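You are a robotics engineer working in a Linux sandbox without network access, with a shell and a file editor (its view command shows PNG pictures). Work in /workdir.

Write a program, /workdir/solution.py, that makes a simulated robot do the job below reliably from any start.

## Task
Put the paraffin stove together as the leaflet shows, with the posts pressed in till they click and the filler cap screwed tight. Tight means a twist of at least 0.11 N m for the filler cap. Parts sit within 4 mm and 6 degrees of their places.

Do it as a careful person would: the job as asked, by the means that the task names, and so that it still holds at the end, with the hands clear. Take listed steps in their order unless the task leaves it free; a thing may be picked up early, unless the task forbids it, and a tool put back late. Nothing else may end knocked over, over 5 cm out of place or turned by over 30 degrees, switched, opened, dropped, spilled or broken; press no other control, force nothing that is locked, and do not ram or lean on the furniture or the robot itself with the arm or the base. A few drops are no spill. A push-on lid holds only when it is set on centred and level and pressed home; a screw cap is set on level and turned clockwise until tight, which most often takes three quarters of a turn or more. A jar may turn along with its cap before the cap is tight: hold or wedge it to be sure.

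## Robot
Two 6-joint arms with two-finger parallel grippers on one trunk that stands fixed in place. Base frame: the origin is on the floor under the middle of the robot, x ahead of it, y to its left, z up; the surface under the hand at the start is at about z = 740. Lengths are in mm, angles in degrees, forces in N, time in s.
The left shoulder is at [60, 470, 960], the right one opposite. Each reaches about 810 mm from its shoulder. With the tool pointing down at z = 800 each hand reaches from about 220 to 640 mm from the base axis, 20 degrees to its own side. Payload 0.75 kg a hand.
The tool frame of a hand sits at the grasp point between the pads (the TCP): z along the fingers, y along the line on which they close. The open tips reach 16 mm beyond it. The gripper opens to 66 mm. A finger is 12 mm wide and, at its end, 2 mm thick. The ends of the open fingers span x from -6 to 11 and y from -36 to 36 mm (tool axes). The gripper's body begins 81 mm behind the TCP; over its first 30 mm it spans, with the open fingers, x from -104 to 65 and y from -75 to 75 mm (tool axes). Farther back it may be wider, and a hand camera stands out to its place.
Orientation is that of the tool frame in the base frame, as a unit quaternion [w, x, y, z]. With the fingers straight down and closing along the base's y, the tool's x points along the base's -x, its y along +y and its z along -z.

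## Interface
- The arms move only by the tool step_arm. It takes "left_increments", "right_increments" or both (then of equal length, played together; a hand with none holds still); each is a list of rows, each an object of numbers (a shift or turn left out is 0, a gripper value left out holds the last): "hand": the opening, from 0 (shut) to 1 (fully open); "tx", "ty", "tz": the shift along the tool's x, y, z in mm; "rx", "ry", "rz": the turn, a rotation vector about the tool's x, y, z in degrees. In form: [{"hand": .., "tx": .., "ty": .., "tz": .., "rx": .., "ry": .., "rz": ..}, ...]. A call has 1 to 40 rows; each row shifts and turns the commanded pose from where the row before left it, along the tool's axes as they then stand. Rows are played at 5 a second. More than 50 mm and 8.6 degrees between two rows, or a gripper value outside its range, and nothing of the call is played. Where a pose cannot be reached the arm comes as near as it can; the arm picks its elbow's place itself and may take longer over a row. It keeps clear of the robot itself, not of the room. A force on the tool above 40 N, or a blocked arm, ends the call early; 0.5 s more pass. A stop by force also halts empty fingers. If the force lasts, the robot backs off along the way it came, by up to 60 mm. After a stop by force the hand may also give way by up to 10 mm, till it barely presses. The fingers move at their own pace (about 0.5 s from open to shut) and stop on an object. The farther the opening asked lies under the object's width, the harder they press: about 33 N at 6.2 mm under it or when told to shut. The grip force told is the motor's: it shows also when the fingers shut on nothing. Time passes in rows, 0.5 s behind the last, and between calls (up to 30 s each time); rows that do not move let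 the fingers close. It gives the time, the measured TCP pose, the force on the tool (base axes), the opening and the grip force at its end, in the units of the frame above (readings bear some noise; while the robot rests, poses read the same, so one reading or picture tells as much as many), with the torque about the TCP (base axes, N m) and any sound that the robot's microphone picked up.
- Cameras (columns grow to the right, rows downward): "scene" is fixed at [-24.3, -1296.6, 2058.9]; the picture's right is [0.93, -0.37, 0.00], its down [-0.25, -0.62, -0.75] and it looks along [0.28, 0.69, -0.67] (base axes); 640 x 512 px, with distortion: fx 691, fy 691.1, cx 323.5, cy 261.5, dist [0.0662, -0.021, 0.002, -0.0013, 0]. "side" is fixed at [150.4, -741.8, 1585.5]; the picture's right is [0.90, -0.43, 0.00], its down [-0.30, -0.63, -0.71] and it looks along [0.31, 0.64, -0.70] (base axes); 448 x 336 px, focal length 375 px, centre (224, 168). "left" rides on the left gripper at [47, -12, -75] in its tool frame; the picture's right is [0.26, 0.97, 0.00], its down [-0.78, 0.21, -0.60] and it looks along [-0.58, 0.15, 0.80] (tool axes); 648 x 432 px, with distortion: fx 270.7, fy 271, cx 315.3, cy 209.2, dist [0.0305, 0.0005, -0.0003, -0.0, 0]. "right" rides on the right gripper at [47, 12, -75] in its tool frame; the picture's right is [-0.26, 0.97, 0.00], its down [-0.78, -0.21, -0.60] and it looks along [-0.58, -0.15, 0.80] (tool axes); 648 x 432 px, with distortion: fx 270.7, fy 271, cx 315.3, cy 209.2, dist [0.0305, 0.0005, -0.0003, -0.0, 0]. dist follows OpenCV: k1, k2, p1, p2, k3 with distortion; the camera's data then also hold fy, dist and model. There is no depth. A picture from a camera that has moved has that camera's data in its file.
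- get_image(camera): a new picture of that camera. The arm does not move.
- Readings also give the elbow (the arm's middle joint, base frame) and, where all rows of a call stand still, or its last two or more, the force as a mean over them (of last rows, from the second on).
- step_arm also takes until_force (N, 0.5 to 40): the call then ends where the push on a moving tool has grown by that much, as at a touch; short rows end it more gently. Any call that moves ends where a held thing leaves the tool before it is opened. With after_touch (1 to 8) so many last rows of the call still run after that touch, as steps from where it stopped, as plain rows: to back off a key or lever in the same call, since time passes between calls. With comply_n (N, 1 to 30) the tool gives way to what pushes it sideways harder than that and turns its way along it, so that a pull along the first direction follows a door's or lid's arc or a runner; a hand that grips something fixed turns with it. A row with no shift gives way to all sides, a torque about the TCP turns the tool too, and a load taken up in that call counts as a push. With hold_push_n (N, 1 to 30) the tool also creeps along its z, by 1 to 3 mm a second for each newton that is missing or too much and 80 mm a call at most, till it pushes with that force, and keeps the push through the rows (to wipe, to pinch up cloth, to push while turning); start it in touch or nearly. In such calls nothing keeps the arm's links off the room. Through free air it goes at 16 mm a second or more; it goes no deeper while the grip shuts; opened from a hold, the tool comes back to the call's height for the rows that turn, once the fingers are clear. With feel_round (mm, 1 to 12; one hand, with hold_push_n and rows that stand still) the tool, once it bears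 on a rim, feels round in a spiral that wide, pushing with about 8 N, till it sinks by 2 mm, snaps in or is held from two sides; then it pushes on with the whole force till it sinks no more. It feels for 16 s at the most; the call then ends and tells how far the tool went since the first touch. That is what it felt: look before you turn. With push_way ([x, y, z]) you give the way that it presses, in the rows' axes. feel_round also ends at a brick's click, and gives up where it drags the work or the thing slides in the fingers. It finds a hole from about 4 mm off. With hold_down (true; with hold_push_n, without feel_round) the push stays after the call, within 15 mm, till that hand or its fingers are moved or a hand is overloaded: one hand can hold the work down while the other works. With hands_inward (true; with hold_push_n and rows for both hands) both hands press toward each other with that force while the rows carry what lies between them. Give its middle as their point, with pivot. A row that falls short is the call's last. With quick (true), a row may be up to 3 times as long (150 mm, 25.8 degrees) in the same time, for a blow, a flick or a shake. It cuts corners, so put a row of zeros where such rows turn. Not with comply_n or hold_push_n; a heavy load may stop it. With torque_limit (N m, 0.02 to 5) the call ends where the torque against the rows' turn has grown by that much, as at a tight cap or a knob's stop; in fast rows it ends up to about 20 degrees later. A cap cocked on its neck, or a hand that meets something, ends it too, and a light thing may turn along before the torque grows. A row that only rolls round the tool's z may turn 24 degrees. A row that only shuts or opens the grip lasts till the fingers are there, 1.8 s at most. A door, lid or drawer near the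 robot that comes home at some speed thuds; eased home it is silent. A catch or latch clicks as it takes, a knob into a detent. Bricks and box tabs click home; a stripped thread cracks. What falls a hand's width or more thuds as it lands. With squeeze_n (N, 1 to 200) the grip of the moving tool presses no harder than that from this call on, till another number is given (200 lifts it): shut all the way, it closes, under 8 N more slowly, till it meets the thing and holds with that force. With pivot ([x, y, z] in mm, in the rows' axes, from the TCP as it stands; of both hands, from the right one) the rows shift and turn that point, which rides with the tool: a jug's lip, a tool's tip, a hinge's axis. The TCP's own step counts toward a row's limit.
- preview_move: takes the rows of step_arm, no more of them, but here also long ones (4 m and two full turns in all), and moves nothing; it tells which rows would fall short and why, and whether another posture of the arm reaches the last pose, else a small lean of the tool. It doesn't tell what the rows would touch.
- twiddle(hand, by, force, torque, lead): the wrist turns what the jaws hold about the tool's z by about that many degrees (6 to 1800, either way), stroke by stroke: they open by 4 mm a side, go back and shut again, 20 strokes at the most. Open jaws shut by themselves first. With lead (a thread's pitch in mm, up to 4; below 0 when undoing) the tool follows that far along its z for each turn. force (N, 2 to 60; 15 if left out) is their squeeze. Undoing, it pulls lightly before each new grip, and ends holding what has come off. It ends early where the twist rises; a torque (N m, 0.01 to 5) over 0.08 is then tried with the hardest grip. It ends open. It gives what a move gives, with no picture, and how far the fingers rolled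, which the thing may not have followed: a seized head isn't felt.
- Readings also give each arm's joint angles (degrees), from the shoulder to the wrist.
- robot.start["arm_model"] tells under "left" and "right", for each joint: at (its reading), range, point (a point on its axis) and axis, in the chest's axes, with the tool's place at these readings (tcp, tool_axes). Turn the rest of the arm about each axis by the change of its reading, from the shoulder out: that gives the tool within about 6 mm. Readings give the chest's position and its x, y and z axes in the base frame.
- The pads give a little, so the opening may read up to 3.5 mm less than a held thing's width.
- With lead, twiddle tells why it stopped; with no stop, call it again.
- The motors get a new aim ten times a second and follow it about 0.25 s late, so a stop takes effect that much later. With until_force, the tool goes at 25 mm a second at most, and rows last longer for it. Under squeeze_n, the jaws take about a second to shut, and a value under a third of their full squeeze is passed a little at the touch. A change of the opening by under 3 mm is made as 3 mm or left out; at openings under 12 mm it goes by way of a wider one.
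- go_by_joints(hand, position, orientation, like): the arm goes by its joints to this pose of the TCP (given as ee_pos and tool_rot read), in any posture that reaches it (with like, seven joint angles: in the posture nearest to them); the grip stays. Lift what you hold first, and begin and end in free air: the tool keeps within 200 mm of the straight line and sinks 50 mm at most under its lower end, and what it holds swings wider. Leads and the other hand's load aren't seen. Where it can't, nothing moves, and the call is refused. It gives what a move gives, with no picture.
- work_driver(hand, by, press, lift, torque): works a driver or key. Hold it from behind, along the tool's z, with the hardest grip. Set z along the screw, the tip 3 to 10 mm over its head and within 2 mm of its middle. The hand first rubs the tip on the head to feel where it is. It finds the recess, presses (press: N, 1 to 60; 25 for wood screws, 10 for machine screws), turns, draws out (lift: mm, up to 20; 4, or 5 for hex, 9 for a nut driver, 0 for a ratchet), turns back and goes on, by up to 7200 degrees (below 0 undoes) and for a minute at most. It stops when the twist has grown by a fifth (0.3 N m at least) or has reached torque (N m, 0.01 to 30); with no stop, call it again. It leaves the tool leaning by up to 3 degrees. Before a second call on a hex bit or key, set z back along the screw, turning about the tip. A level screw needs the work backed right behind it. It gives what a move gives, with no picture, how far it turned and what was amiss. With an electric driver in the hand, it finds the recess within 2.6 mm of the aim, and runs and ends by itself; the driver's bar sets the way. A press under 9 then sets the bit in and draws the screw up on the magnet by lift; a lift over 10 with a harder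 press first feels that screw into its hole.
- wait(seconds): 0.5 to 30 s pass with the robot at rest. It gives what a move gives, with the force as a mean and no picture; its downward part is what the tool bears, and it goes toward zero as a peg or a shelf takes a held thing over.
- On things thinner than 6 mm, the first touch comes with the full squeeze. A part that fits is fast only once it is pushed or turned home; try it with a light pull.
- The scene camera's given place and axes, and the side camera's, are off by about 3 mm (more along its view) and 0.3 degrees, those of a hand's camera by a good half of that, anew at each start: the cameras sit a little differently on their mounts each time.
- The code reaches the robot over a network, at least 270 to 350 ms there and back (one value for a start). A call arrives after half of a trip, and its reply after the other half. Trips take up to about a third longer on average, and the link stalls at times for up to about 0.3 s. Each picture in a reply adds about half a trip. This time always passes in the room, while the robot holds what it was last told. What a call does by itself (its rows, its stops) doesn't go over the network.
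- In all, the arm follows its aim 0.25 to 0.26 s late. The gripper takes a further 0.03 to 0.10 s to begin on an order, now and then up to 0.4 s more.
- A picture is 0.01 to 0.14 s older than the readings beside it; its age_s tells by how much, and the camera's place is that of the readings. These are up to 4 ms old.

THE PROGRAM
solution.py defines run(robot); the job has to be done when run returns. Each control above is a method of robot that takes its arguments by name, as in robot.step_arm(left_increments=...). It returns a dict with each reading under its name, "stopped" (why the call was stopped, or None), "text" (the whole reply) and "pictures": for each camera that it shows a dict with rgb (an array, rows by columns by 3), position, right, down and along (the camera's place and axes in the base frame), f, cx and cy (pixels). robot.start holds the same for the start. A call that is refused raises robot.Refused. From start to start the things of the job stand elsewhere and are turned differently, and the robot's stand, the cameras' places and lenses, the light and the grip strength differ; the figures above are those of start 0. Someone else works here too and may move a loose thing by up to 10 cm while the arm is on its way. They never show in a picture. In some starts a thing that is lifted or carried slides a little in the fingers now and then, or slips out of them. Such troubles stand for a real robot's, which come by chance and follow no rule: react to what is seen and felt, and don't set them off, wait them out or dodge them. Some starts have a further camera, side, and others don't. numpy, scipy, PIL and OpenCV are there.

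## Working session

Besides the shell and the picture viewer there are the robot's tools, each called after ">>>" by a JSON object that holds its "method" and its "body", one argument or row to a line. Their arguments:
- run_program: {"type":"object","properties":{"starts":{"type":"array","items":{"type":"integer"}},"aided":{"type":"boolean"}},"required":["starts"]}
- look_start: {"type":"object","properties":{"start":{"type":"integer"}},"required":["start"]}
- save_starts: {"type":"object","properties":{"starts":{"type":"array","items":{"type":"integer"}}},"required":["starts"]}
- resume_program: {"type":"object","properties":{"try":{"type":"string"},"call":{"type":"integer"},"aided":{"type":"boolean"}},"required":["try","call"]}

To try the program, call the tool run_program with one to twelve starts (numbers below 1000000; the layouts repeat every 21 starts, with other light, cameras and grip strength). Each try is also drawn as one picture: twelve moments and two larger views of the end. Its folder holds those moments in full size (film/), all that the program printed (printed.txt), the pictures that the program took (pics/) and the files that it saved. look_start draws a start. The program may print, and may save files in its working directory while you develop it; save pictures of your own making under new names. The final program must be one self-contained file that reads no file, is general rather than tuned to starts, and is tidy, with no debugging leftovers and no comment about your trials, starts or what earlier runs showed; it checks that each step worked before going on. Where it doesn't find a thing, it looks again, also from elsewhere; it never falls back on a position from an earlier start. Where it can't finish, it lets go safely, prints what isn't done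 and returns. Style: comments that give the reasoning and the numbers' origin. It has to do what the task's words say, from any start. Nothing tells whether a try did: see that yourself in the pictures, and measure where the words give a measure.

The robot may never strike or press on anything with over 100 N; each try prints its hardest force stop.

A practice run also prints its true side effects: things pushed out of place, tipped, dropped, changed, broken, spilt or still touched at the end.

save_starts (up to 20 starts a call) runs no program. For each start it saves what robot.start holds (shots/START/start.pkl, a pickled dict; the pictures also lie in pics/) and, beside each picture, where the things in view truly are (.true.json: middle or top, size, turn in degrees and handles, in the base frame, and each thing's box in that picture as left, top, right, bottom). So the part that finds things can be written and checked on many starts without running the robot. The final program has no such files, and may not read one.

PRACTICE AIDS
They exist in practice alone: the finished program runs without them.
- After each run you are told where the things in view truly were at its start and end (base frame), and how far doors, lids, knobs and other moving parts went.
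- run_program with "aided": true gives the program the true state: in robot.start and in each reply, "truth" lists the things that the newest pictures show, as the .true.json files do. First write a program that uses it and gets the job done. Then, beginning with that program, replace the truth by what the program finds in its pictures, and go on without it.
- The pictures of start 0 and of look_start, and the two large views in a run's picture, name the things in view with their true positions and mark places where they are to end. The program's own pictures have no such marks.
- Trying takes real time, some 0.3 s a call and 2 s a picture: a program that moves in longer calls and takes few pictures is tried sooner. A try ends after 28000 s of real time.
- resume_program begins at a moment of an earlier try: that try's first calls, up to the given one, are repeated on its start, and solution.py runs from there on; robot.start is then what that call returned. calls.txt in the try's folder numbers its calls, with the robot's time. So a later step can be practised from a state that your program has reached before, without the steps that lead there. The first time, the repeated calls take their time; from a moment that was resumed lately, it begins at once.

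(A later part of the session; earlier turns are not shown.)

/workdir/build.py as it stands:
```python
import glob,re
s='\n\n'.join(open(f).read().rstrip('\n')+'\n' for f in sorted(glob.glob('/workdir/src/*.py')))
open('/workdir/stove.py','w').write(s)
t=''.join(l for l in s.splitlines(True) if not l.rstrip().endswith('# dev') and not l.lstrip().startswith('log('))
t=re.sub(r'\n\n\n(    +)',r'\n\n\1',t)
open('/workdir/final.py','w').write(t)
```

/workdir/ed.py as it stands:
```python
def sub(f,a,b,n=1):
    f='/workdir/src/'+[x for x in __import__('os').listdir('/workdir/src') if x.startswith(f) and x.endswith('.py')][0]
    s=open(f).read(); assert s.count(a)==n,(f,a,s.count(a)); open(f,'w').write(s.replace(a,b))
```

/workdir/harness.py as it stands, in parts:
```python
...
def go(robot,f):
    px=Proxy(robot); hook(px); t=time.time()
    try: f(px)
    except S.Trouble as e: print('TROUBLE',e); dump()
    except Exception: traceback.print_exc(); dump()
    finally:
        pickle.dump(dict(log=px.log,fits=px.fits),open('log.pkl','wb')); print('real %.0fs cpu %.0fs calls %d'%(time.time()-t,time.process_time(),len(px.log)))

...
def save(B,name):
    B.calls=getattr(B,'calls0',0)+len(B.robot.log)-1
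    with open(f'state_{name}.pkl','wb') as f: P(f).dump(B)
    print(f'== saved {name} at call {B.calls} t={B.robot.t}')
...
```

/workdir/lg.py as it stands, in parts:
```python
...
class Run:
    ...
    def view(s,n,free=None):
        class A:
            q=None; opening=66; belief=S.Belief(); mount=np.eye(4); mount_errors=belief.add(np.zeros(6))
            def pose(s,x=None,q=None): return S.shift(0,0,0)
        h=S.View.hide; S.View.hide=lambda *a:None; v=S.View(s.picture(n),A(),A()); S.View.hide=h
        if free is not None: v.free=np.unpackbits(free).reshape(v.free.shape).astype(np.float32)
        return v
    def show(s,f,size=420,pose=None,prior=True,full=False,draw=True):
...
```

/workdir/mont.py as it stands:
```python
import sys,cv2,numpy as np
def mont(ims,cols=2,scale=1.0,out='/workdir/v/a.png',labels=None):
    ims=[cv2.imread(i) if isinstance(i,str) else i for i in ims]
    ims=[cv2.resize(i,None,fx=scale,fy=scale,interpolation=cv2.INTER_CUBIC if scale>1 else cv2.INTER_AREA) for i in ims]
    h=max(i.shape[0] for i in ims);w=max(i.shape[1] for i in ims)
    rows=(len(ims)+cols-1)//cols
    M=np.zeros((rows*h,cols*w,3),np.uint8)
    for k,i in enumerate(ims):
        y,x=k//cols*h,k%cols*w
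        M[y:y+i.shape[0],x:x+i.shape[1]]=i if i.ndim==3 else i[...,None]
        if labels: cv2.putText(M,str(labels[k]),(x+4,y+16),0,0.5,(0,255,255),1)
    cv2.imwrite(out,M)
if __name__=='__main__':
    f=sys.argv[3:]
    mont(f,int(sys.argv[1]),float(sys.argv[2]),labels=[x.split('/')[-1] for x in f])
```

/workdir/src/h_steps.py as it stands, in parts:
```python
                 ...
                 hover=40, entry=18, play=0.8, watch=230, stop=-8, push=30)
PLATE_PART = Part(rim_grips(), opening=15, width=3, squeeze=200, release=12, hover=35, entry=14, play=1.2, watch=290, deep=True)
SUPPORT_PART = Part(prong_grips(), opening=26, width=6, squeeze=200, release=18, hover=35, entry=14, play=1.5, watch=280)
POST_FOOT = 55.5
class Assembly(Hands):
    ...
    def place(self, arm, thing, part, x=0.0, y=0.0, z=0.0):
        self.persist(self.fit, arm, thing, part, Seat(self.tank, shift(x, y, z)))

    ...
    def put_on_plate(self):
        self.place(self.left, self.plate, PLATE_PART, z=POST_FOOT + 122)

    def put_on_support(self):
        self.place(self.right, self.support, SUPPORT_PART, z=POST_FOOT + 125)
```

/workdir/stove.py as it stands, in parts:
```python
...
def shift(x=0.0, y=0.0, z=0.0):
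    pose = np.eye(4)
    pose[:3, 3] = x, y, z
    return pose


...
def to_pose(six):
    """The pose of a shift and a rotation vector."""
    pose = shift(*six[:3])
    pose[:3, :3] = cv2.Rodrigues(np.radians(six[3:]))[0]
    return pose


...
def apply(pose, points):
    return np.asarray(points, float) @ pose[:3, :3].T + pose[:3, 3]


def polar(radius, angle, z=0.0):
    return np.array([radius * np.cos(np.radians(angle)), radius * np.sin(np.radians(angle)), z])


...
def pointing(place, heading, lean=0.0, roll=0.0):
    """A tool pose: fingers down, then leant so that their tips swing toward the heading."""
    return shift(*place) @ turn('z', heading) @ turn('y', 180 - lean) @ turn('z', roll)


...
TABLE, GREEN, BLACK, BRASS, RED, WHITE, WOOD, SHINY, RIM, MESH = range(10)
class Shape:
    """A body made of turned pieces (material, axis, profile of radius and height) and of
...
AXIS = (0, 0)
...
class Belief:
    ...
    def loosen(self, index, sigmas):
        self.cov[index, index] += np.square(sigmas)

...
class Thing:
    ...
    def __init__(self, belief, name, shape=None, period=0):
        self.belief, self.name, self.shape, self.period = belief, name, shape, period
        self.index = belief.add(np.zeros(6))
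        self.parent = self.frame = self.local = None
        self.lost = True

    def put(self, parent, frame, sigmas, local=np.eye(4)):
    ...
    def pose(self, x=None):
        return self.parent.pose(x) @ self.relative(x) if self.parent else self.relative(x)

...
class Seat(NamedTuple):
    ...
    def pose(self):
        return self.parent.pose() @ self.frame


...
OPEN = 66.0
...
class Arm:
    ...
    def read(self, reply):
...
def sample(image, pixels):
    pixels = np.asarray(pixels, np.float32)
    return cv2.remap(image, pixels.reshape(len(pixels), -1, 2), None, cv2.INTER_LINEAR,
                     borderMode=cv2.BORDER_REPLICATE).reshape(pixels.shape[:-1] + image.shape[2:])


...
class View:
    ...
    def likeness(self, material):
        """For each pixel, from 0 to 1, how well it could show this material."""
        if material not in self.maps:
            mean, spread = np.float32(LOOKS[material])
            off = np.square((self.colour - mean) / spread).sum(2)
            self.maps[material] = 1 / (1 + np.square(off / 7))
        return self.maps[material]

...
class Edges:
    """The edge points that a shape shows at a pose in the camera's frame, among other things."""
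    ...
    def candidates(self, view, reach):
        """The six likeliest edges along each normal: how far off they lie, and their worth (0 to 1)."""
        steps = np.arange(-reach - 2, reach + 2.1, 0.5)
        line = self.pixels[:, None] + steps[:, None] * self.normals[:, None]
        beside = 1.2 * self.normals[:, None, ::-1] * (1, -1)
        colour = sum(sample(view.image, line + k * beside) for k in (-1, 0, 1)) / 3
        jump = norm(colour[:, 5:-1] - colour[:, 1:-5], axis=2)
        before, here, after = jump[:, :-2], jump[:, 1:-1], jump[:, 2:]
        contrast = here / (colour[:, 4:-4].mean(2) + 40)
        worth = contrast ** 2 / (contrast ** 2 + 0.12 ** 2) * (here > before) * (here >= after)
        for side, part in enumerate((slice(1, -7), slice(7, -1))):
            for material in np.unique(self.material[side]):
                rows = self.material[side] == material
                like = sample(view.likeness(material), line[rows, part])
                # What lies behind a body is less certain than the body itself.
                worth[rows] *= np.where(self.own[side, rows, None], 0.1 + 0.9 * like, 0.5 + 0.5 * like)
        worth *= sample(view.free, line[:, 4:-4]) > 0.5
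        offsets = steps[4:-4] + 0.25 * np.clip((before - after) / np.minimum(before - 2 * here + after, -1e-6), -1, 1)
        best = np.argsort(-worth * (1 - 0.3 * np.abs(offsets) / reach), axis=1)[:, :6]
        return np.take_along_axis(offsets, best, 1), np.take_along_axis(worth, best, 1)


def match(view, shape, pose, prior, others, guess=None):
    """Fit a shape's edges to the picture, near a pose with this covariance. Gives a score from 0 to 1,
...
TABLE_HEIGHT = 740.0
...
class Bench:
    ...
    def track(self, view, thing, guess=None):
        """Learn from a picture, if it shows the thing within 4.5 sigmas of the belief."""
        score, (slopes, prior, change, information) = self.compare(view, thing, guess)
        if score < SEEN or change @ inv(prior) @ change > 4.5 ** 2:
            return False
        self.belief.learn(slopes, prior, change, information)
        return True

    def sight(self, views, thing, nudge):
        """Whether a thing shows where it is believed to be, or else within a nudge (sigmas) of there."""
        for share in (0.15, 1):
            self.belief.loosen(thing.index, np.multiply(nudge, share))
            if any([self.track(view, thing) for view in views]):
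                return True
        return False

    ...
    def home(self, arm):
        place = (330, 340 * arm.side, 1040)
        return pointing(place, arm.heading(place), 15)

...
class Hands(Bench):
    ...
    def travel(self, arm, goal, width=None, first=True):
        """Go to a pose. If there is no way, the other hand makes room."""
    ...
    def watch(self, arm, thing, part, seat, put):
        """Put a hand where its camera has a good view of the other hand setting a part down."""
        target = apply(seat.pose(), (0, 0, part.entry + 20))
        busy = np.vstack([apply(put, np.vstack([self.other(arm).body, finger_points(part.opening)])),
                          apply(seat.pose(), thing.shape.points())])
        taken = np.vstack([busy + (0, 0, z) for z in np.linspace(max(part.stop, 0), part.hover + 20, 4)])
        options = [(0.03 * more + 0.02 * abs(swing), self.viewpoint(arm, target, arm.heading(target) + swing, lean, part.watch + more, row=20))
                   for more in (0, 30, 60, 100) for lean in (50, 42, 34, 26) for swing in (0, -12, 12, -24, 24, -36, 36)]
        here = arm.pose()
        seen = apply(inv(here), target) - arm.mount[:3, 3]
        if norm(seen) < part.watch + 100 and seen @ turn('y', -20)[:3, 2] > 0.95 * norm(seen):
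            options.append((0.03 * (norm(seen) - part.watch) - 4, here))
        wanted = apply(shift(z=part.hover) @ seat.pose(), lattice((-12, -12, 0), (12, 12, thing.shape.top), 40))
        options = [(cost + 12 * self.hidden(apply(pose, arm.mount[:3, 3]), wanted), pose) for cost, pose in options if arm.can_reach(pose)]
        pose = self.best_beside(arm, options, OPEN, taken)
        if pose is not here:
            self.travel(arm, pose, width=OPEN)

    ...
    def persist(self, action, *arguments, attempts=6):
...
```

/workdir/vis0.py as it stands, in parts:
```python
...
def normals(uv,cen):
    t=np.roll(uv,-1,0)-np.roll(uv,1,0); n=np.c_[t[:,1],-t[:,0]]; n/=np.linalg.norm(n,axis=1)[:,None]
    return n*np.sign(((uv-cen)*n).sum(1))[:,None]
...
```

View /workdir/v/a.png

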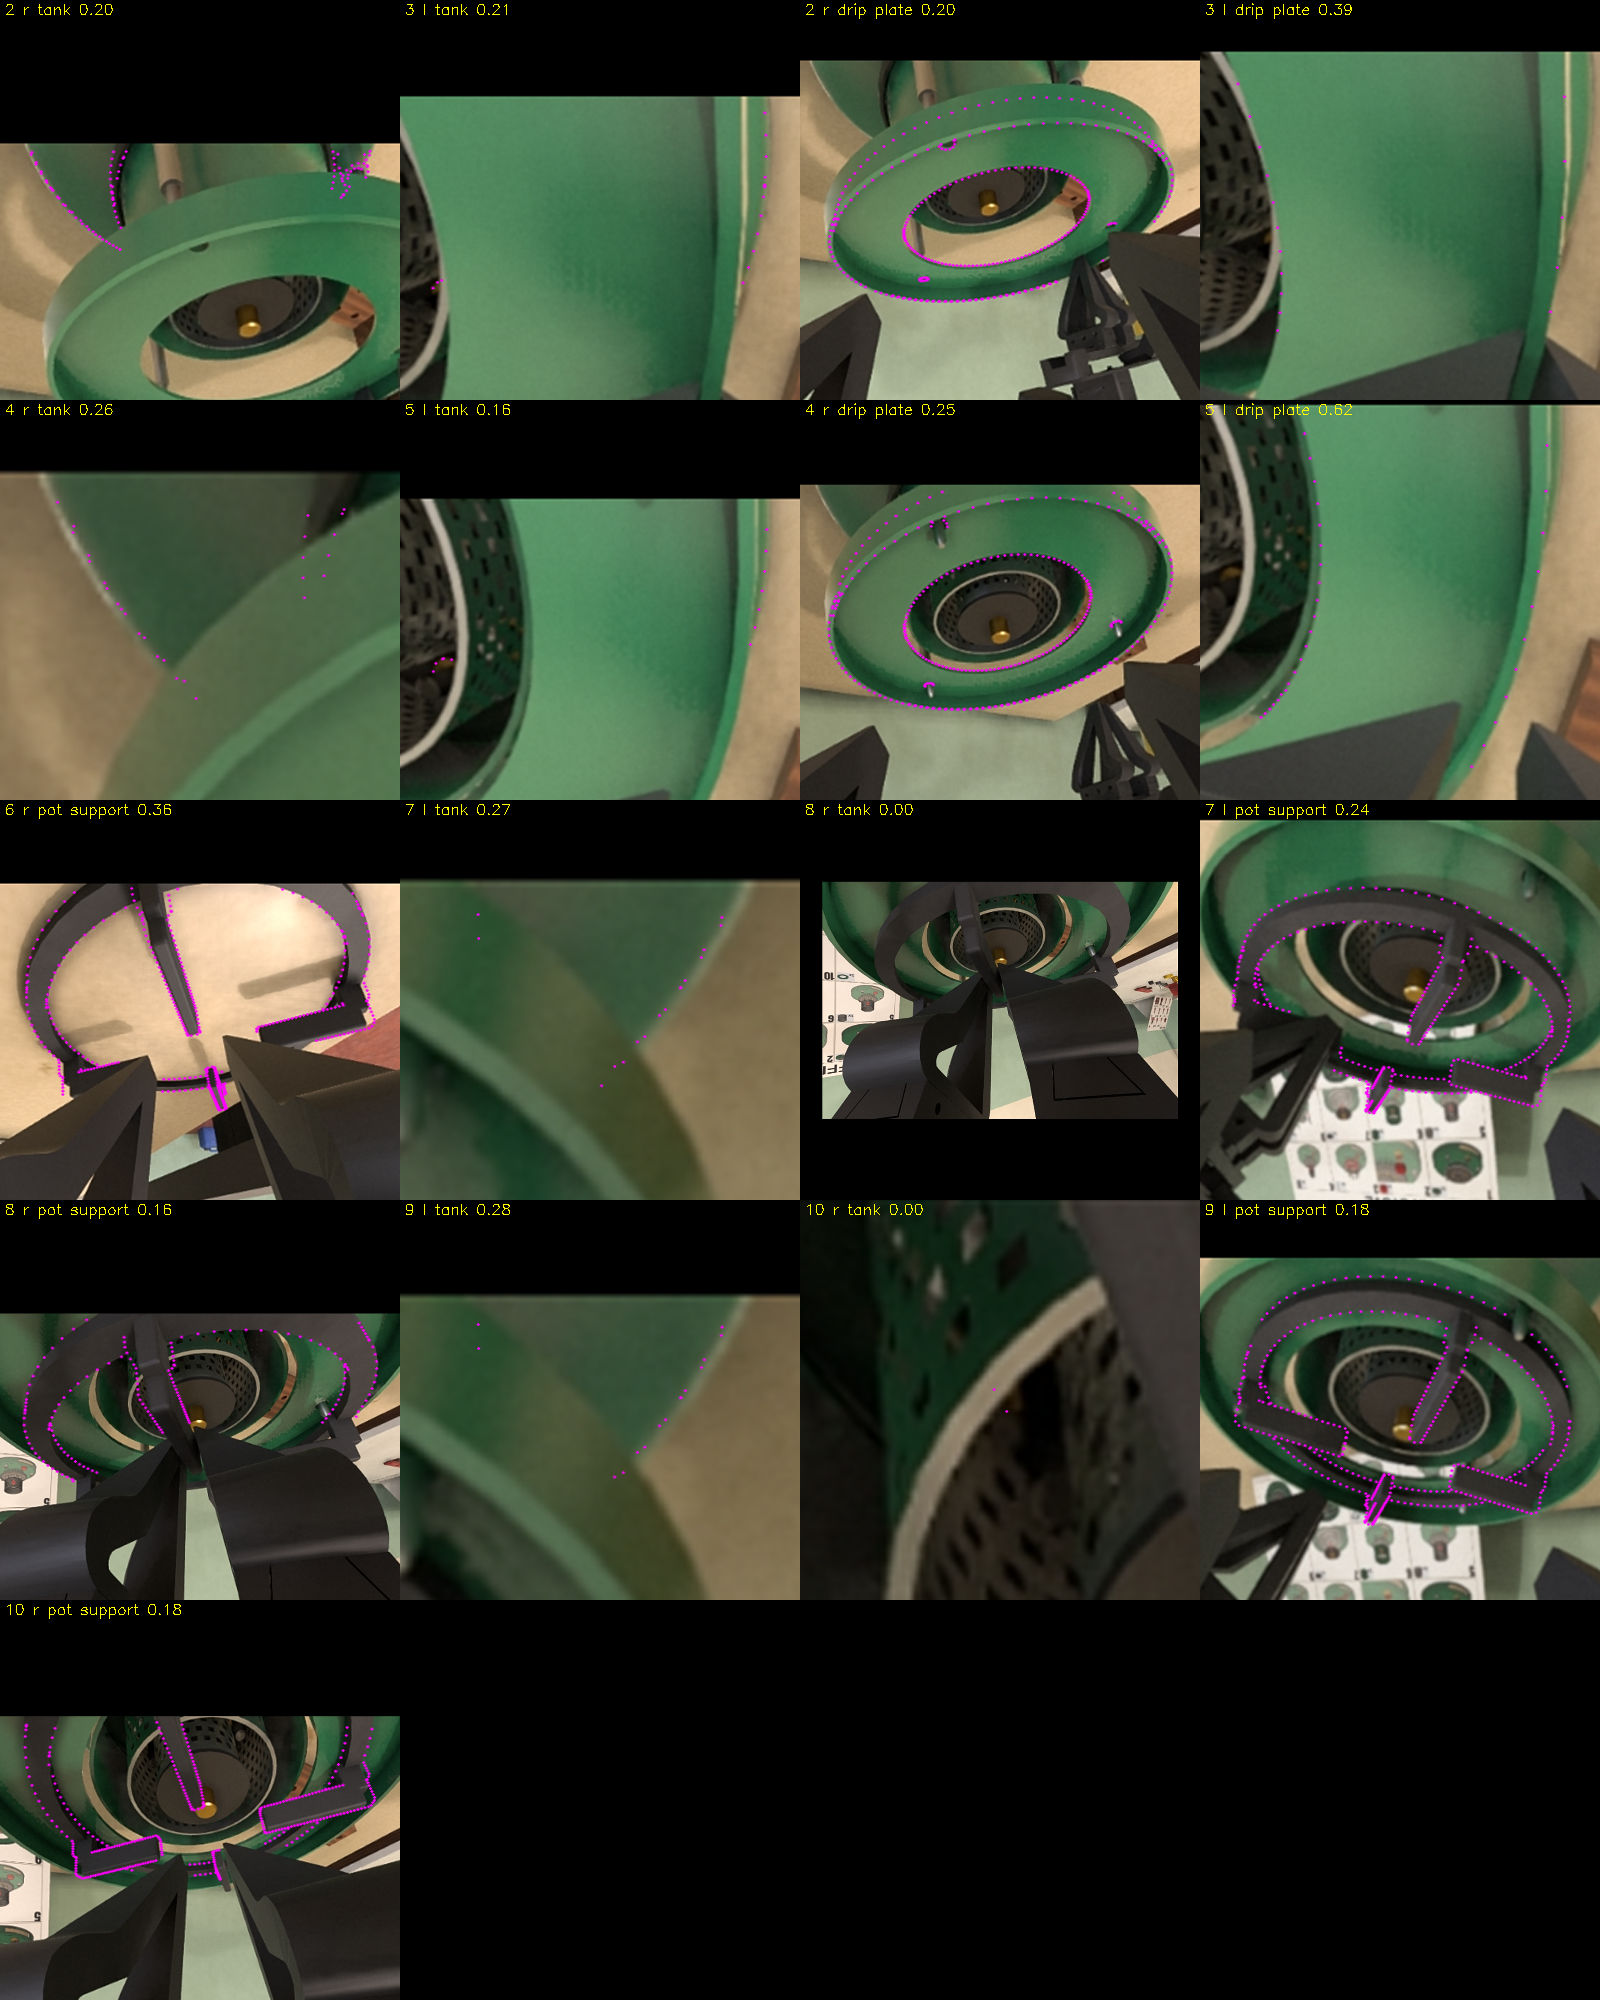

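```bash
cd /workdir; cat > t40.py <<'E'
from lg import *
import sys
from stove import *
r=Run('034')
def plate(ro,ri,h,inner=68.5,fl=3):
    return Shape([(GREEN, AXIS, [(inner, fl), (inner, 0), (ro, 0), (ro, h), (ri, h), (ri, fl), (inner, fl)])]+ [(SHINY, polar(98, 120 * k), [(4, fl+.1), (0, fl+.1)]) for k in range(3)])
fs=[f for f in r.fits if f['name']=='drip plate']+[f for f in Run('033').fits if f['name']=='drip plate'][:0]
vs=[r.view(f['n'],f['free']) for f in fs]
for args in ((116.5,113.5,17),(116,113,17),(116,113,16),(115.5,113,16),(116,113.5,15),(115,112,16),(117,114,16),(116,113,16,68),(116,113,16,69),(116,113,16,68.5,2)):
    sh=plate(*args); out=[]
    for f,v in zip(fs,vs):
        sc,ch,_=match(v,sh,f['pose'],f['prior'],f['others']); out.append(sc)
    print(args,np.round(out,2),np.mean(out).round(3))
names='TABLE GREEN BLACK BRASS RED WHITE WOOD SHINY RIM MESH'.split()
for f in r.fits:
    if f['name']!='pot support': continue
    v=r.view(f['n'],f['free']); E=Edges(v,f['shape'],f['pose']@to_pose(f['change']),f['others']); o,w=E.candidates(v,4)
    on=(w/(1+o**2)).max(1); near=(w*(abs(o)<2.5)).max(1); k=E.material[0]*16+E.material[1]
    col=sample(v.colour,E.pixels-2.5*E.normals)[E.material[0]==BLACK]
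    print(f['n'],round(f['score'],2),[(names[x//16],names[x%16],int((k==x).sum()),on[k==x].mean().round(2).item(),near[k==x].mean().round(2).item()) for x in np.unique(k) if (k==x).sum()>15],np.percentile(col,(20,50,80),axis=0).T.round(2).tolist())
E
python3 t40.py
```

```text
(116.5, 113.5, 17) [0.53 0.28 0.44 0.28 0.56] 0.418
(116, 113, 17) [0.53 0.26 0.42 0.26 0.58] 0.41
(116, 113, 16) [0.52 0.23 0.42 0.27 0.57] 0.4
(115.5, 113, 16) [0.49 0.16 0.3  0.23 0.52] 0.34
(116, 113.5, 15) [0.46 0.2  0.34 0.2  0.52] 0.344
(115, 112, 16) [0.53 0.15 0.27 0.17 0.2 ] 0.265
(117, 114, 16) [0.48 0.22 0.44 0.26 0.55] 0.391
(116, 113, 16, 68) [0.48 0.19 0.43 0.24 0.55] 0.378
(116, 113, 16, 69) [0.52 0.21 0.38 0.26 0.52] 0.377
(116, 113, 16, 68.5, 2) [0.52 0.19 0.41 0.26 0.55] 0.386
6 0.36 [('BLACK', 'TABLE', 322, 0.51, 0.6399999856948853), ('BLACK', 'BLACK', 72, 0.35, 0.5099999904632568)] [[-1.41, -0.86, -0.63], [-0.08, -0.06, -0.02], [-0.18, -0.15, -0.06]]
7 0.24 [('BLACK', 'TABLE', 83, 0.34, 0.4300000071525574), ('BLACK', 'GREEN', 159, 0.32, 0.41999998688697815), ('BLACK', 'BLACK', 68, 0.25, 0.38999998569488525), ('BLACK', 'MESH', 24, 0.32, 0.46000000834465027)] [[-1.21, -0.93, -0.8], [-0.13, -0.09, -0.07], [-0.19, -0.16, -0.12]]
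8 0.16 [('BLACK', 'GREEN', 87, 0.26, 0.4099999964237213), ('BLACK', 'BLACK', 24, 0.21, 0.25), ('BLACK', 'MESH', 32, 0.14, 0.23000000417232513)] [[-1.6, -1.33, -0.93], [-0.11, -0.03, -0.01], [-0.09, -0.06, 0.05]]
9 0.18 [('GREEN', 'BLACK', 68, 0.09, 0.1599999964237213), ('BLACK', 'TABLE', 21, 0.29, 0.41999998688697815), ('BLACK', 'GREEN', 190, 0.32, 0.4399999976158142), ('BLACK', 'BLACK', 77, 0.35, 0.41999998688697815), ('BLACK', 'MESH', 17, 0.29, 0.4099999964237213)] [[-1.19, -0.94, -0.82], [-0.12, -0.09, -0.07], [-0.19, -0.16, -0.13]]
10 0.18 [('GREEN', 'BLACK', 37, 0.08, 0.1599999964237213), ('BLACK', 'GREEN', 178, 0.34, 0.46000000834465027), ('BLACK', 'BLACK', 70, 0.32, 0.38999998569488525)] [[-1.23, -1.1, -0.9], [-0.1, -0.05, -0.03], [-0.19, -0.14, -0.07]]
```

```bash
cd /workdir; cat t36.py; python3 - <<'E'
from ed import sub
sub('b',"[(68.5, 3), (68.5, 0), (111, 0), (116.6, 17), (115, 17), (110, 3), (68.5, 3)]","[(68.5, 3), (68.5, 0), (116.5, 0), (116.5, 17), (113.5, 17), (113.5, 3), (68.5, 3)]")
sub('h',"pointing((-113.2, 0, 2), 0, 6, roll)","pointing((-114.3, 0, 2), 0, 6, roll)")
E
python3 build.py; ls runs/*/log.pkl | tr '\n' ' '
```

```text
from lg import *
import sys,collections
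rng=np.random.default_rng(0); out=collections.defaultdict(list)
for run in sys.argv[1:]:
    R=Run(run); cnt=collections.Counter()
    for f in R.fits:
        if np.sqrt(f['prior'][0,0])>15 or f['score']<0.2: continue
        cnt[f['name']]+=1
        if cnt[f['name']]>6: continue
        v=R.view(f['n'],f['free']); T=f['pose']@S.to_pose(f['change']); pr=np.diag([2,2,1,.3,.3,2.])**2
        row=[S.match(v,f['shape'],T,pr,f['others'])[0]]
        for d in (20,35,60):
            row.append(max(S.match(v,f['shape'],T@S.shift(*S.polar(d,a)),pr,f['others'])[0] for a in rng.uniform(0,360,2)))
        out[f['name']].append(row)
for k,v in out.items():
    v=np.array(v); print(k,len(v),'true',np.sort(v[:,0]),'\n    false12',np.sort(v[:,1])[-4:],'25',np.sort(v[:,2])[-4:],'60',np.sort(v[:,3])[-4:])
runs/004_start0/log.pkl runs/005_start0/log.pkl runs/006_start0/log.pkl runs/006_start1/log.pkl runs/008_start1/log.pkl runs/009_start0/log.pkl runs/009_start3/log.pkl runs/009_start7/log.pkl runs/010_start0/log.pkl runs/010_start3/log.pkl runs/010_start7/log.pkl runs/011_start0/log.pkl runs/012_start0/log.pkl runs/013_start0/log.pkl runs/013_start4/log.pkl runs/013_start9/log.pkl runs/014_start9/log.pkl runs/015_start9/log.pkl runs/016_start9/log.pkl runs/017_start9/log.pkl runs/018_start9/log.pkl runs/019_start0/log.pkl runs/020_start0/log.pkl runs/021_start0/log.pkl runs/022_start0/log.pkl runs/023_start0/log.pkl runs/024_start0/log.pkl runs/025_start0/log.pkl runs/026_start0/log.pkl runs/027_start0/log.pkl runs/028_start0/log.pkl runs/029_start0/log.pkl runs/030_start0/log.pkl runs/031_start0/log.pkl runs/032_start0/log.pkl runs/033_start0/log.pkl runs/034_start0/log.pkl 
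```

```bash
cd /workdir; cat > t41.py <<'E'
from lg import *
import sys,collections
rng=np.random.default_rng(0); out=collections.defaultdict(list)
for run in ('019','027','029','034'):
    R=Run(run); cnt=collections.Counter()
    for f in R.fits:
        if np.sqrt(f['prior'][0,0])>15 or f['score']<0.15: continue
        cnt[f['name']]+=1
        if cnt[f['name']]>5: continue
        sh=S.PLATE if f['name']=='drip plate' else f['shape']
        v=R.view(f['n'],f['free']); T=f['pose']@S.to_pose(f['change']); pr=np.diag([2,2,1,.3,.3,2.])**2
        row=[S.match(v,sh,T,pr,f['others'])[0]]
        for d in (20,45):
            row.append(max(S.match(v,sh,T@S.shift(*S.polar(d,a)),pr,f['others'])[0] for a in rng.uniform(0,360,2)))
        out[f['name']].append(row)
for k,v in out.items():
    v=np.array(v); print(k.ljust(15),len(v),'true',np.sort(v[:,0])[:4],np.median(v[:,0]).round(2),'false',np.sort(v[:,1:].ravel())[-3:])
E
time python3 t41.py > /tmp/a.txt &
mkdir -p /tmp/alt; cp lg.py mont.py t41.py stove.py /tmp/alt/; cd /tmp/alt; python3 - <<'E'
s=open('stove.py').read()
a="""        steps = np.arange(-reach - 2, reach + 2.1, 0.5)
"""
assert a in s
b="""                like = sample(view.likeness(material), line[rows, part])
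"""
s=s.replace(b,"""                like = np.maximum(*(sample(view.likeness(material), line[rows, 4:-4] + (2 * side - 1) * away * self.normals[rows, None]) for away in (1.5, 3)))
""")
open('stove.py','w').write(s)
E
python3 t41.py > /tmp/b.txt; wait; cat /tmp/a.txt; echo; cat /tmp/b.txt
```

```text
tank            20 true [0.18 0.19 0.22 0.24] 0.3 false [0.05 0.05 0.05]
pot support     8 true [0.17 0.18 0.19 0.22] 0.23 false [0.05 0.06 0.07]
heat jacket     9 true [0.2  0.23 0.28 0.29] 0.35 false [0.09 0.12 0.13]
wide sleeve     9 true [0.28 0.31 0.35 0.35] 0.36 false [0.07 0.09 0.19]
flame spreader  6 true [0.26 0.27 0.28 0.31] 0.29 false [0.04 0.05 0.12]
narrow sleeve   6 true [0.27 0.35 0.39 0.4 ] 0.4 false [0.11 0.11 0.12]
drip plate      9 true [0.28 0.29 0.42 0.43] 0.44 false [0.06 0.09 0.09]
wick rack       5 true [0.42 0.42 0.43 0.48] 0.43 false [0.09 0.1  0.23]
post rack       7 true [0.47 0.53 0.53 0.55] 0.55 false [0.17 0.19 0.23]
filler cap      4 true [0.29 0.34 0.57 0.6 ] 0.46 false [0.01 0.01 0.02]
wick            5 true [0.37 0.44 0.55 0.56] 0.55 false [0.11 0.23 0.32]
post            5 true [0.53 0.58 0.58 0.61] 0.58 false [0.22 0.23 0.25]

tank            20 true [0.19 0.25 0.29 0.32] 0.37 false [0.04 0.06 0.06]
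pot support     8 true [0.2  0.25 0.26 0.3 ] 0.3 false [0.05 0.06 0.07]
heat jacket     9 true [0.21 0.24 0.31 0.33] 0.38 false [0.08 0.12 0.13]
wide sleeve     9 true [0.27 0.31 0.32 0.35] 0.37 false [0.07 0.1  0.19]
flame spreader  6 true [0.27 0.31 0.33 0.4 ] 0.36 false [0.04 0.04 0.05]
narrow sleeve   6 true [0.28 0.34 0.37 0.39] 0.38 false [0.1  0.12 0.12]
drip plate      9 true [0.32 0.32 0.49 0.49] 0.53 false [0.05 0.09 0.11]
wick rack       5 true [0.46 0.47 0.48 0.49] 0.48 false [0.09 0.1  0.25]
post rack       7 true [0.51 0.54 0.56 0.64] 0.64 false [0.17 0.19 0.24]
filler cap      4 true [0.41 0.52 0.7  0.7 ] 0.61 false [0.01 0.02 0.03]
wick            5 true [0.42 0.48 0.56 0.59] 0.56 false [0.12 0.25 0.33]
post            5 true [0.54 0.57 0.59 0.6 ] 0.59 false [0.23 0.23 0.25]
real	0m48.252s
user	0m47.380s
sys	0m0.228s
```

```bash
cd /workdir; python3 - <<'E'
from ed import sub
sub('e',"""        for side, part in enumerate((slice(1, -7), slice(7, -1))):
""","""        for side, sign in enumerate((-1, 1)):
""")
sub('e',"""                like = sample(view.likeness(material), line[rows, part])
""","""                # Colours bleed across an edge, so they are read both near it and farther off.
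                like = np.maximum(*(sample(view.likeness(material), line[rows, 4:-4] + sign * away * self.normals[rows, None])
                                    for away in (1.5, 3)))
""")
sub('f',"""    def sight(self, views, thing, nudge):
        \"\"\"Whether a thing shows where it is believed to be, or else within a nudge (sigmas) of there.\"\"\"
        for share in (0.15, 1):
            self.belief.loosen(thing.index, np.multiply(nudge, share))
            if any([self.track(view, thing) for view in views]):
""","""    def sight(self, views, thing, nudge):
        \"\"\"Whether a thing shows where it is believed to be, or else within a nudge (sigmas) of there.\"\"\"
        for share in (0.15, 1):
            self.belief.loosen(thing.index, np.multiply(nudge, share))
            if any([self.track(view, each) for each in (thing, *thing.marks) for view in views]):
""")
sub('c',"""        self.lost = True
""","""        self.lost, self.marks = True, []
""")
sub('c',"""the parent is a thing or an arm.\"\"\"""","""the parent is a thing or an arm.
    Its marks are things that sit on it, and tell its place where they hide it.\"\"\"""")
sub('g',"target = apply(seat.pose(), (0, 0, part.entry + 20))","""# The tank has to stay in the picture too.
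        target = np.minimum(apply(seat.pose(), (0, 0, part.entry + 20)), (np.inf, np.inf, TABLE_HEIGHT + 145))""")
sub('h',"play=1.2, watch=290","play=1.2, watch=310")
sub('h',"""        self.place(self.left, self.plate, PLATE_PART, z=POST_FOOT + 122)
""","""        self.place(self.left, self.plate, PLATE_PART, z=POST_FOOT + 122)
        self.tank.marks = [self.plate]
""")
s=open('src/h_steps.py').read()
s+='''
    def steps(self):
        return [('finding the parts', self.look_round), ('filler cap', self.screw_on_cap), ('wicks', self.put_in_wicks),
                ('sleeves, jacket and spreader', self.put_on_burner), ('posts', self.press_in_posts),
                ('drip plate', self.put_on_plate), ('pot support', self.put_on_support)]

    def clear_hands(self):
        for arm in (self.left, self.right):
            self.travel(arm, self.home(arm), width=OPEN)


def run(robot):
    job = Assembly(robot)
    steps = job.steps()
    try:
        while steps:
            steps[0][1]()
            steps.pop(0)
        print('The stove is put together.')
    except Trouble as trouble:
        print(f'Stopped, as {trouble}. Not done: {"; ".join(name for name, _ in steps)}.')
    try:
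        job.persist(job.clear_hands, attempts=3)
    except Trouble as trouble:
        print(f'The hands are not clear, as {trouble}.')
'''
open('src/h_steps.py','w').write(s)
E
cat >> harness.py <<'E'
def whole(robot,B=None,first=0,last=99):
    B=B or S.Assembly(robot)
    for t in B.things:
        if not hasattr(t,'marks'): t.marks=[]
    for k,(name,step) in enumerate(B.steps()):
        if k<first or k>last: continue
        step(); save(B,'s%d'%k)
    B.persist(B.clear_hands)
E
python3 build.py
cat > solution.py <<'E'
import sys; sys.path.insert(0,'/workdir')
import harness
def run(robot): harness.go(robot,harness.whole)
E
```

```text
(no output)
```

>>> {"method": "run_program", "body": {
  "starts": [2]
}}

```text
start 2: the program ran to its end; ended at 1061 s after 548 calls; force stops 0; side effects: none; picture: runs/035_start2/film.png
truly, at the start (base frame, mm): stove tank middle [511.0, 29.0, 790.0], turned -99.0 degrees; wick middle [552.0, 307.0, 803.0], turned -91.0 degrees; wick middle [551.0, 273.0, 803.0], turned -91.0 degrees; wick middle [551.0, 239.0, 803.0], turned -91.0 degrees; wick middle [551.0, 205.0, 803.0], turned -91.0 degrees; wick middle [588.0, 307.0, 803.0], turned -91.0 degrees; wick middle [587.0, 273.0, 803.0], turned -91.0 degrees; wick middle [587.0, 239.0, 803.0], turned -91.0 degrees; wick middle [587.0, 205.0, 803.0], turned -91.0 degrees; narrow sleeve middle [423.0, -165.0, 780.0], turned -72.0 degrees; wide sleeve middle [545.0, -336.0, 780.0], turned -86.0 degrees; heat jacket middle [545.0, -197.0, 780.0], turned -91.0 degrees; flame spreader middle [314.0, -152.0, 752.0], turned -120.0 degrees; drip plate middle [385.0, 361.0, 748.0], turned -83.0 degrees; pot support middle [358.0, -323.0, 756.0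], turned -95.0 degrees; post middle [605.0, 454.0, 814.0], turned -97.0 degrees
truly, at the end (base frame, mm): stove tank middle [513.0, 26.0, 790.0], turned -99.0 degrees; wick middle [551.0, 35.0, 803.0], turned -84.0 degrees; wick middle [533.0, 58.0, 803.0], turned -93.0 degrees; wick middle [504.0, 63.0, 803.0], turned -53.0 degrees; wick middle [476.0, 17.0, 803.0], turned -132.0 degrees; wick middle [481.0, 46.0, 803.0], turned -67.0 degrees; wick middle [493.0, -7.0, 803.0], turned -67.0 degrees; wick middle [522.0, -12.0, 803.0], turned -60.0 degrees; wick middle [546.0, 5.0, 803.0], turned -116.0 degrees; narrow sleeve middle [513.0, 26.0, 872.0], turned 157.0 degrees; wide sleeve middle [513.0, 27.0, 872.0], turned -173.0 degrees; heat jacket middle [514.0, 26.0, 872.0], turned -106.0 degrees; flame spreader middle [514.0, 27.0, 916.0], turned 91.0 degrees; drip plate middle [517.0, 27.0, 936.0], turned 144.0 degrees; pot support middle [358.0, -323.0, 756.0], turned -95.0 degrees; post middle [451.0, -50.0, 864.0], turned -136.0 degrees
7.7 [ 2.6 -4.2  9.1] []
  [458] !! step_arm None ['heard: snap']
pressed [ 1.1 -0.9  9.4] [ 2.5  -2.03  2.05] ['snap']
check post [  0.43  -0.54   0.33   0.12  -0.1  149.74] [0.23, 0.48, 0.53, 0.56]
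== saved s4 at call 462 t=935.2
plan drip plate left 15.0 6.0 [-31.  48.  87.   1.  50. -58.] [-48.  43.  57.  -1.  74.  64.]
miss [ 2.41 -1.9   1.83] [ 0.04 -0.11 -0.3  -0.21 -0.16  0.09] [ 0.31 -0.35  0.2   0.13]
miss [-0.08 -1.48 -0.63] [-0.11  0.14 -0.38 -0.25 -0.02 -0.13] [ 0.33 -0.41  0.2   0.09]
miss [-1.62  0.05 -1.38] [-0.21  0.2  -0.19 -0.03  0.07 -0.04] [ 0.36 -0.44  0.19  0.08]
grasp [-0.79 -0.24 -2.47] opening 4.0 [0.56, 0.49]
held drip plate [ 2.67 -0.23  0.56 -2.33  0.56 -2.85] [0.24, 0.32, 0.3, 0.44] [510.09  27.69  -9.64]
  lower -0.2,-0.0,7.1 0.2,-0.2,3.5 -0.6,0.4,-1.4/2 -0.2,0.0,-1.7/2 0.3,-0.2,-3.6/8 z 10.4 tilt 0.2 [-0.6 -0.7  6. ]
Trying again, as the drip plate did not go in.
held drip plate [ 2.71 -0.35  0.03 -3.69  1.06 -3.04] [0.24, 0.4, 0.28, 0.35] [510.26  27.69  -9.63]
  lower 1.1,-0.0,7.0 0.1,-0.6,4.5 -0.7,-0.0,-0.6/4 -0.7,-0.4,-2.7/8 z 11.3 tilt 0.2 [-0.9 -0.2  5.9]
Trying again, as the drip plate did not go in.
held drip plate [ 2.58 -0.44  0.4  -4.09  1.95 -3.09] [0.25, 0.44, 0.3, 0.4] [510.42  27.72  -9.62]
  lower -0.4,-1.2,8.3 0.2,0.4,5.2 0.2,1.0,1.0 0.9,-0.6,0.3 1.4,-0.7,-2.0 1.0,-0.3,-3.4/3 1.4,-0.2,-6.4/4 1.4,0.0,-9.3/8 z 4.7 tilt 0.4 [-1.3 -0.3  6.2]
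Trying again, as the drip plate did not go in.
held drip plate [ 3.49 -0.52  0.55 -4.06 -2.25 -3.24] [0.25, 0.49, 0.22, 0.36] [510.33  27.68  -9.6 ]
  lower -0.1,0.7,5.7 -0.3,-0.8,4.8 1.2,0.7,1.9 0.8,0.5,-0.8/2 0.7,0.5,-0.9 1.3,0.1,-1.2/3 1.5,0.0,-5.5/3 1.2,-0.3,-9.2/7 z 4.8 tilt 0.5 [1.8 0.5 5.2]
Trying again, as the drip plate did not go in.
held drip plate [ 3.63 -0.56  0.86 -4.02 -6.4  -3.54] [0.25, 0.36, 0.23, 0.41] [510.11  27.61  -9.56]
  lower 0.7,-0.3,5.2 0.4,-0.5,4.9 -0.3,0.1,1.2/2 0.0,0.4,-2.9/4 0.5,0.4,-6.1/4 0.6,0.5,-8.6/6 z 5.4 tilt 0.2 [-1.1  2.1  3. ]
Trying again, as the drip plate did not go in.
held drip plate [  4.41  -0.59   1.19  -3.72 -10.67  -3.56] [0.25, 0.31, 0.24, 0.42] [510.02  27.49  -9.39]
  lower 0.2,-0.1,8.6 0.4,-0.2,3.7 0.7,-0.3,1.5 0.2,-0.1,1.0 1.3,0.2,-2.6/2 1.3,-0.0,-2.8/4 1.0,-0.0,-6.0/4 0.6,0.4,-10.9/4 0.7,0.3,-10.9/7 z 3.1 tilt 0.2 [-0.1  1.8  4.9]
check drip plate [   3.53    1.71   10.67    0.13   -6.42 -117.67] [0.05, 0.07, 0.35, 0.43]
TROUBLE the drip plate is not seated
== saved end at call 548 t=1060.3
real 1212s cpu 64s calls 549
```

```bash
cd /workdir; grep -v '^miss\|^held\|  lower\|^plan\|   press' runs/035_start2/printed.txt | cut -c1-170 | head -100
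```

```text
== saved s0 at call 47 t=115.6
grasp [-0.01 -0.16  0.74] opening 31.6 [0.0, 0.49]
check filler cap [ -0.69   0.04   0.15   0.31  -0.82 -30.23] [0.37, 0.61, 0.43, 0.7]
hold tank [ 32.  65.  49.  38.  37. -59.] 12.7715670109842 [ 1.3  2.8 19.4]
1 0.03 0.0 31.9 [-2.09  2.36 19.56] [ 1.3  2.8 19.4]
2 0.05 0.01 31.6 [-0.07  1.62 22.62] [ 1.3  2.8 19.4]
3 0.03 0.0 32.5 [ 0.46  1.48 23.13] [ 1.3  2.8 19.4]
4 0.06 0.02 31.6 [ 0.36  1.37 22.91] [ 1.3  2.8 19.4]
5 0.05 0.0 32.5 [ 0.64  0.79 24.09] [ 1.3  2.8 19.4]
6 0.03 -0.01 31.9 [ 0.41  1.06 24.99] [ 1.3  2.8 19.4]
7 0.02 -0.01 32.5 [ 0.65  0.99 26.01] [ 1.3  2.8 19.4]
8 0.04 0.01 32.2 [ 1.09 -0.07 26.27] [ 1.3  2.8 19.4]
9 0.03 0.0 32.5 [ 0.81  0.6  25.22] [ 1.3  2.8 19.4]
10 0.03 0.0 32.2 [ 0.36  0.76 25.18] [ 1.3  2.8 19.4]
11 0.01 -0.02 32.2 [ 1.06  0.22 26.01] [ 1.3  2.8 19.4]
12 0.04 0.01 32.5 [ 0.73  0.48 25.82] [ 1.3  2.8 19.4]
13 0.0 -0.03 32.2 [ 0.78  0.09 26.19] [ 1.3  2.8 19.4]
14 0.05 0.02 32.5 [ 0.31  0.54 25.01] [ 1.3  2.8 19.4]
15 0.04 0.01 31.9 [ 0.26  0.83 24.82] [ 1.3  2.8 19.4]
16 0.05 0.02 32.5 [ 0.58  0.67 25.8 ] [ 1.3  2.8 19.4]
17 0.03 0.0 32.2 [ 0.85  0.3  27.1 ] [ 1.3  2.8 19.4]
18 0.01 -0.02 32.5 [ 1.28  0.16 27.09] [ 1.3  2.8 19.4]
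19 0.16 0.13 32.2 [ 0.85  0.3  26.69] [ 1.3  2.8 19.4]
20 0.21 0.18 32.5 [ 0.71 -0.14 25.6 ] [ 1.3  2.8 19.4]
21 0.3 0.27 30.4 [-3.77  0.59 24.52] [ 1.3  2.8 19.4]
check filler cap [-0.07  0.02  0.51  0.03 -0.88 -0.  ] [0.7, 0.36, 0.41, 0.69]
== saved s1 at call 105 t=286.8
making room for right
grasp [ 0.74  0.36 -0.28] opening 6.8 [0.41, 0.39]
check wick [ 0.17 -0.21 -0.56 -0.1   0.12 19.9 ] [0.45, 0.42, 0.76, 0.7]
grasp [0.12 0.65 0.3 ] opening 6.5 [0.44, 0.45]
check wick [-0.16  0.11 -0.42  0.04 -0.14  9.28] [0.45, 0.41, 0.76, 0.59]
grasp [-1.4  -0.07 -0.04] opening 6.5 [0.44, 0.44]
check wick [-0.16  0.2  -0.89  0.13 -0.06 48.89] [0.44, 0.47, 0.78, 0.7]
grasp [-1.49 -0.78 -1.14] opening 6.5 [0.33, 0.29]
check wick [-0.12 -0.04 -0.82 -0.12 -0.17 29.31] [0.43, 0.43, 0.74, 0.57]
grasp [ 0.92 -0.25  1.03] opening 6.8 [0.46, 0.32]
check wick [ -0.22  -0.    -0.74   0.08  -0.14 -19.81] [0.4, 0.43, 0.8, 0.58]
grasp [-0.71  0.32  0.03] opening 6.8 [0.33, 0.3]
check wick [-0.02 -0.28 -0.75 -0.07 -0.03 29.57] [0.39, 0.42, 0.79, 0.64]
grasp [-1.3   1.08  0.69] opening 6.5 [0.4, 0.35]
check wick [-0.01 -0.42 -0.69  0.15  0.07 39.97] [0.37, 0.45, 0.6, 0.71]
grasp [0.61 1.21 0.96] opening 7.1 [0.7, 0.38]
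check wick [-0.02 -0.24 -0.5   0.18  0.06 -9.66] [0.33, 0.42, 0.82, 0.67]
== saved s2 at call 289 t=608.0
grasp [-0.33 -0.44 -0.67] opening 56.7 [0.67, 0.57]
check narrow sleeve [   0.17    0.16    0.94    0.05   -0.07 -119.74] [0.36, 0.42, 0.24, 0.47]
grasp [0.76 0.7  1.82] opening 1.9 [0.47, 0.52]
check wide sleeve [ -0.65   0.62   1.15   0.01   0.17 -79.34] [0.39, 0.41, 0.24, 0.37]
grasp [ 1.34  0.87 -0.05] opening 1.6 [0.37, 0.41]
check heat jacket [ 1.42  0.18  0.41 -0.02  0.02 -0.8 ] [0.35, 0.33, 0.27, 0.57]
grasp [-0.12  0.13 -0.67] opening 12.7 [0.57, 0.38]
check flame spreader [   0.3     0.42    1.07   -0.23    0.11 -140.54] [0.34, 0.0, 0.3, 0.32]
== saved s3 at call 392 t=802.3
grasp [-1.44  0.03 -0.77] opening 8.4 [0.53, 0.54]
  [409] !! step_arm None ['heard: snap']
pressed [-2.6 -0.5  4.8] [ 0.38 -0.25  2.55] ['snap']
check post [ 0.28  0.05  0.86  0.05  0.01 59.6 ] [0.36, 0.0, 0.69, 0.34]
grasp [-1.78 -0.64 -1.35] opening 8.4 [0.63, 0.53]
  [433] !! step_arm None ['heard: snap']
pressed [ 1.1 -0.1 11.1] [ 2.22 -0.96  2.07] ['snap']
check post [-0.11  0.26  0.52  0.08 -0.   79.6 ] [0.34, 0.43, 0.45, 0.54]
grasp [-0.62 -0.09 -0.08] opening 8.4 [0.74, 0.48]
  [458] !! step_arm None ['heard: snap']
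pressed [ 1.1 -0.9  9.4] [ 2.5  -2.03  2.05] ['snap']
check post [  0.43  -0.54   0.33   0.12  -0.1  149.74] [0.23, 0.48, 0.53, 0.56]
== saved s4 at call 462 t=935.2
grasp [-0.79 -0.24 -2.47] opening 4.0 [0.56, 0.49]
Trying again, as the drip plate did not go in.
Trying again, as the drip plate did not go in.
Trying again, as the drip plate did not go in.
Trying again, as the drip plate did not go in.
Trying again, as the drip plate did not go in.
check drip plate [   3.53    1.71   10.67    0.13   -6.42 -117.67] [0.05, 0.07, 0.35, 0.43]
TROUBLE the drip plate is not seated
== saved end at call 548 t=1060.3
real 1212s cpu 64s calls 549
```

```bash
cd /workdir; python3 - <<'E'
from lg import *
r=Run('035')
fs=[f for f in r.fits if f['name']=='drip plate']
print([(f['n'],round(f['score'],2)) for f in fs])
mont([r.show(f,size=600,prior=False) for f in fs[-16:-12]+fs[-2:]],cols=3,scale=0.9)
E
```

```text
[(19, np.float64(0.51)), (18, np.float64(0.43)), (20, np.float64(0.5)), (21, np.float64(0.55)), (108, np.float64(0.49)), (109, np.float64(0.3)), (110, np.float64(0.44)), (111, np.float64(0.28)), (112, np.float64(0.35)), (113, np.float64(0.3)), (114, np.float64(0.4)), (115, np.float64(0.22)), (116, np.float64(0.36)), (117, np.float64(0.23)), (118, np.float64(0.41)), (119, np.float64(0.24)), (120, np.float64(0.42)), (121, np.float64(0.05)), (122, np.float64(0.07)), (121, np.float64(0.35)), (122, np.float64(0.43))]
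```

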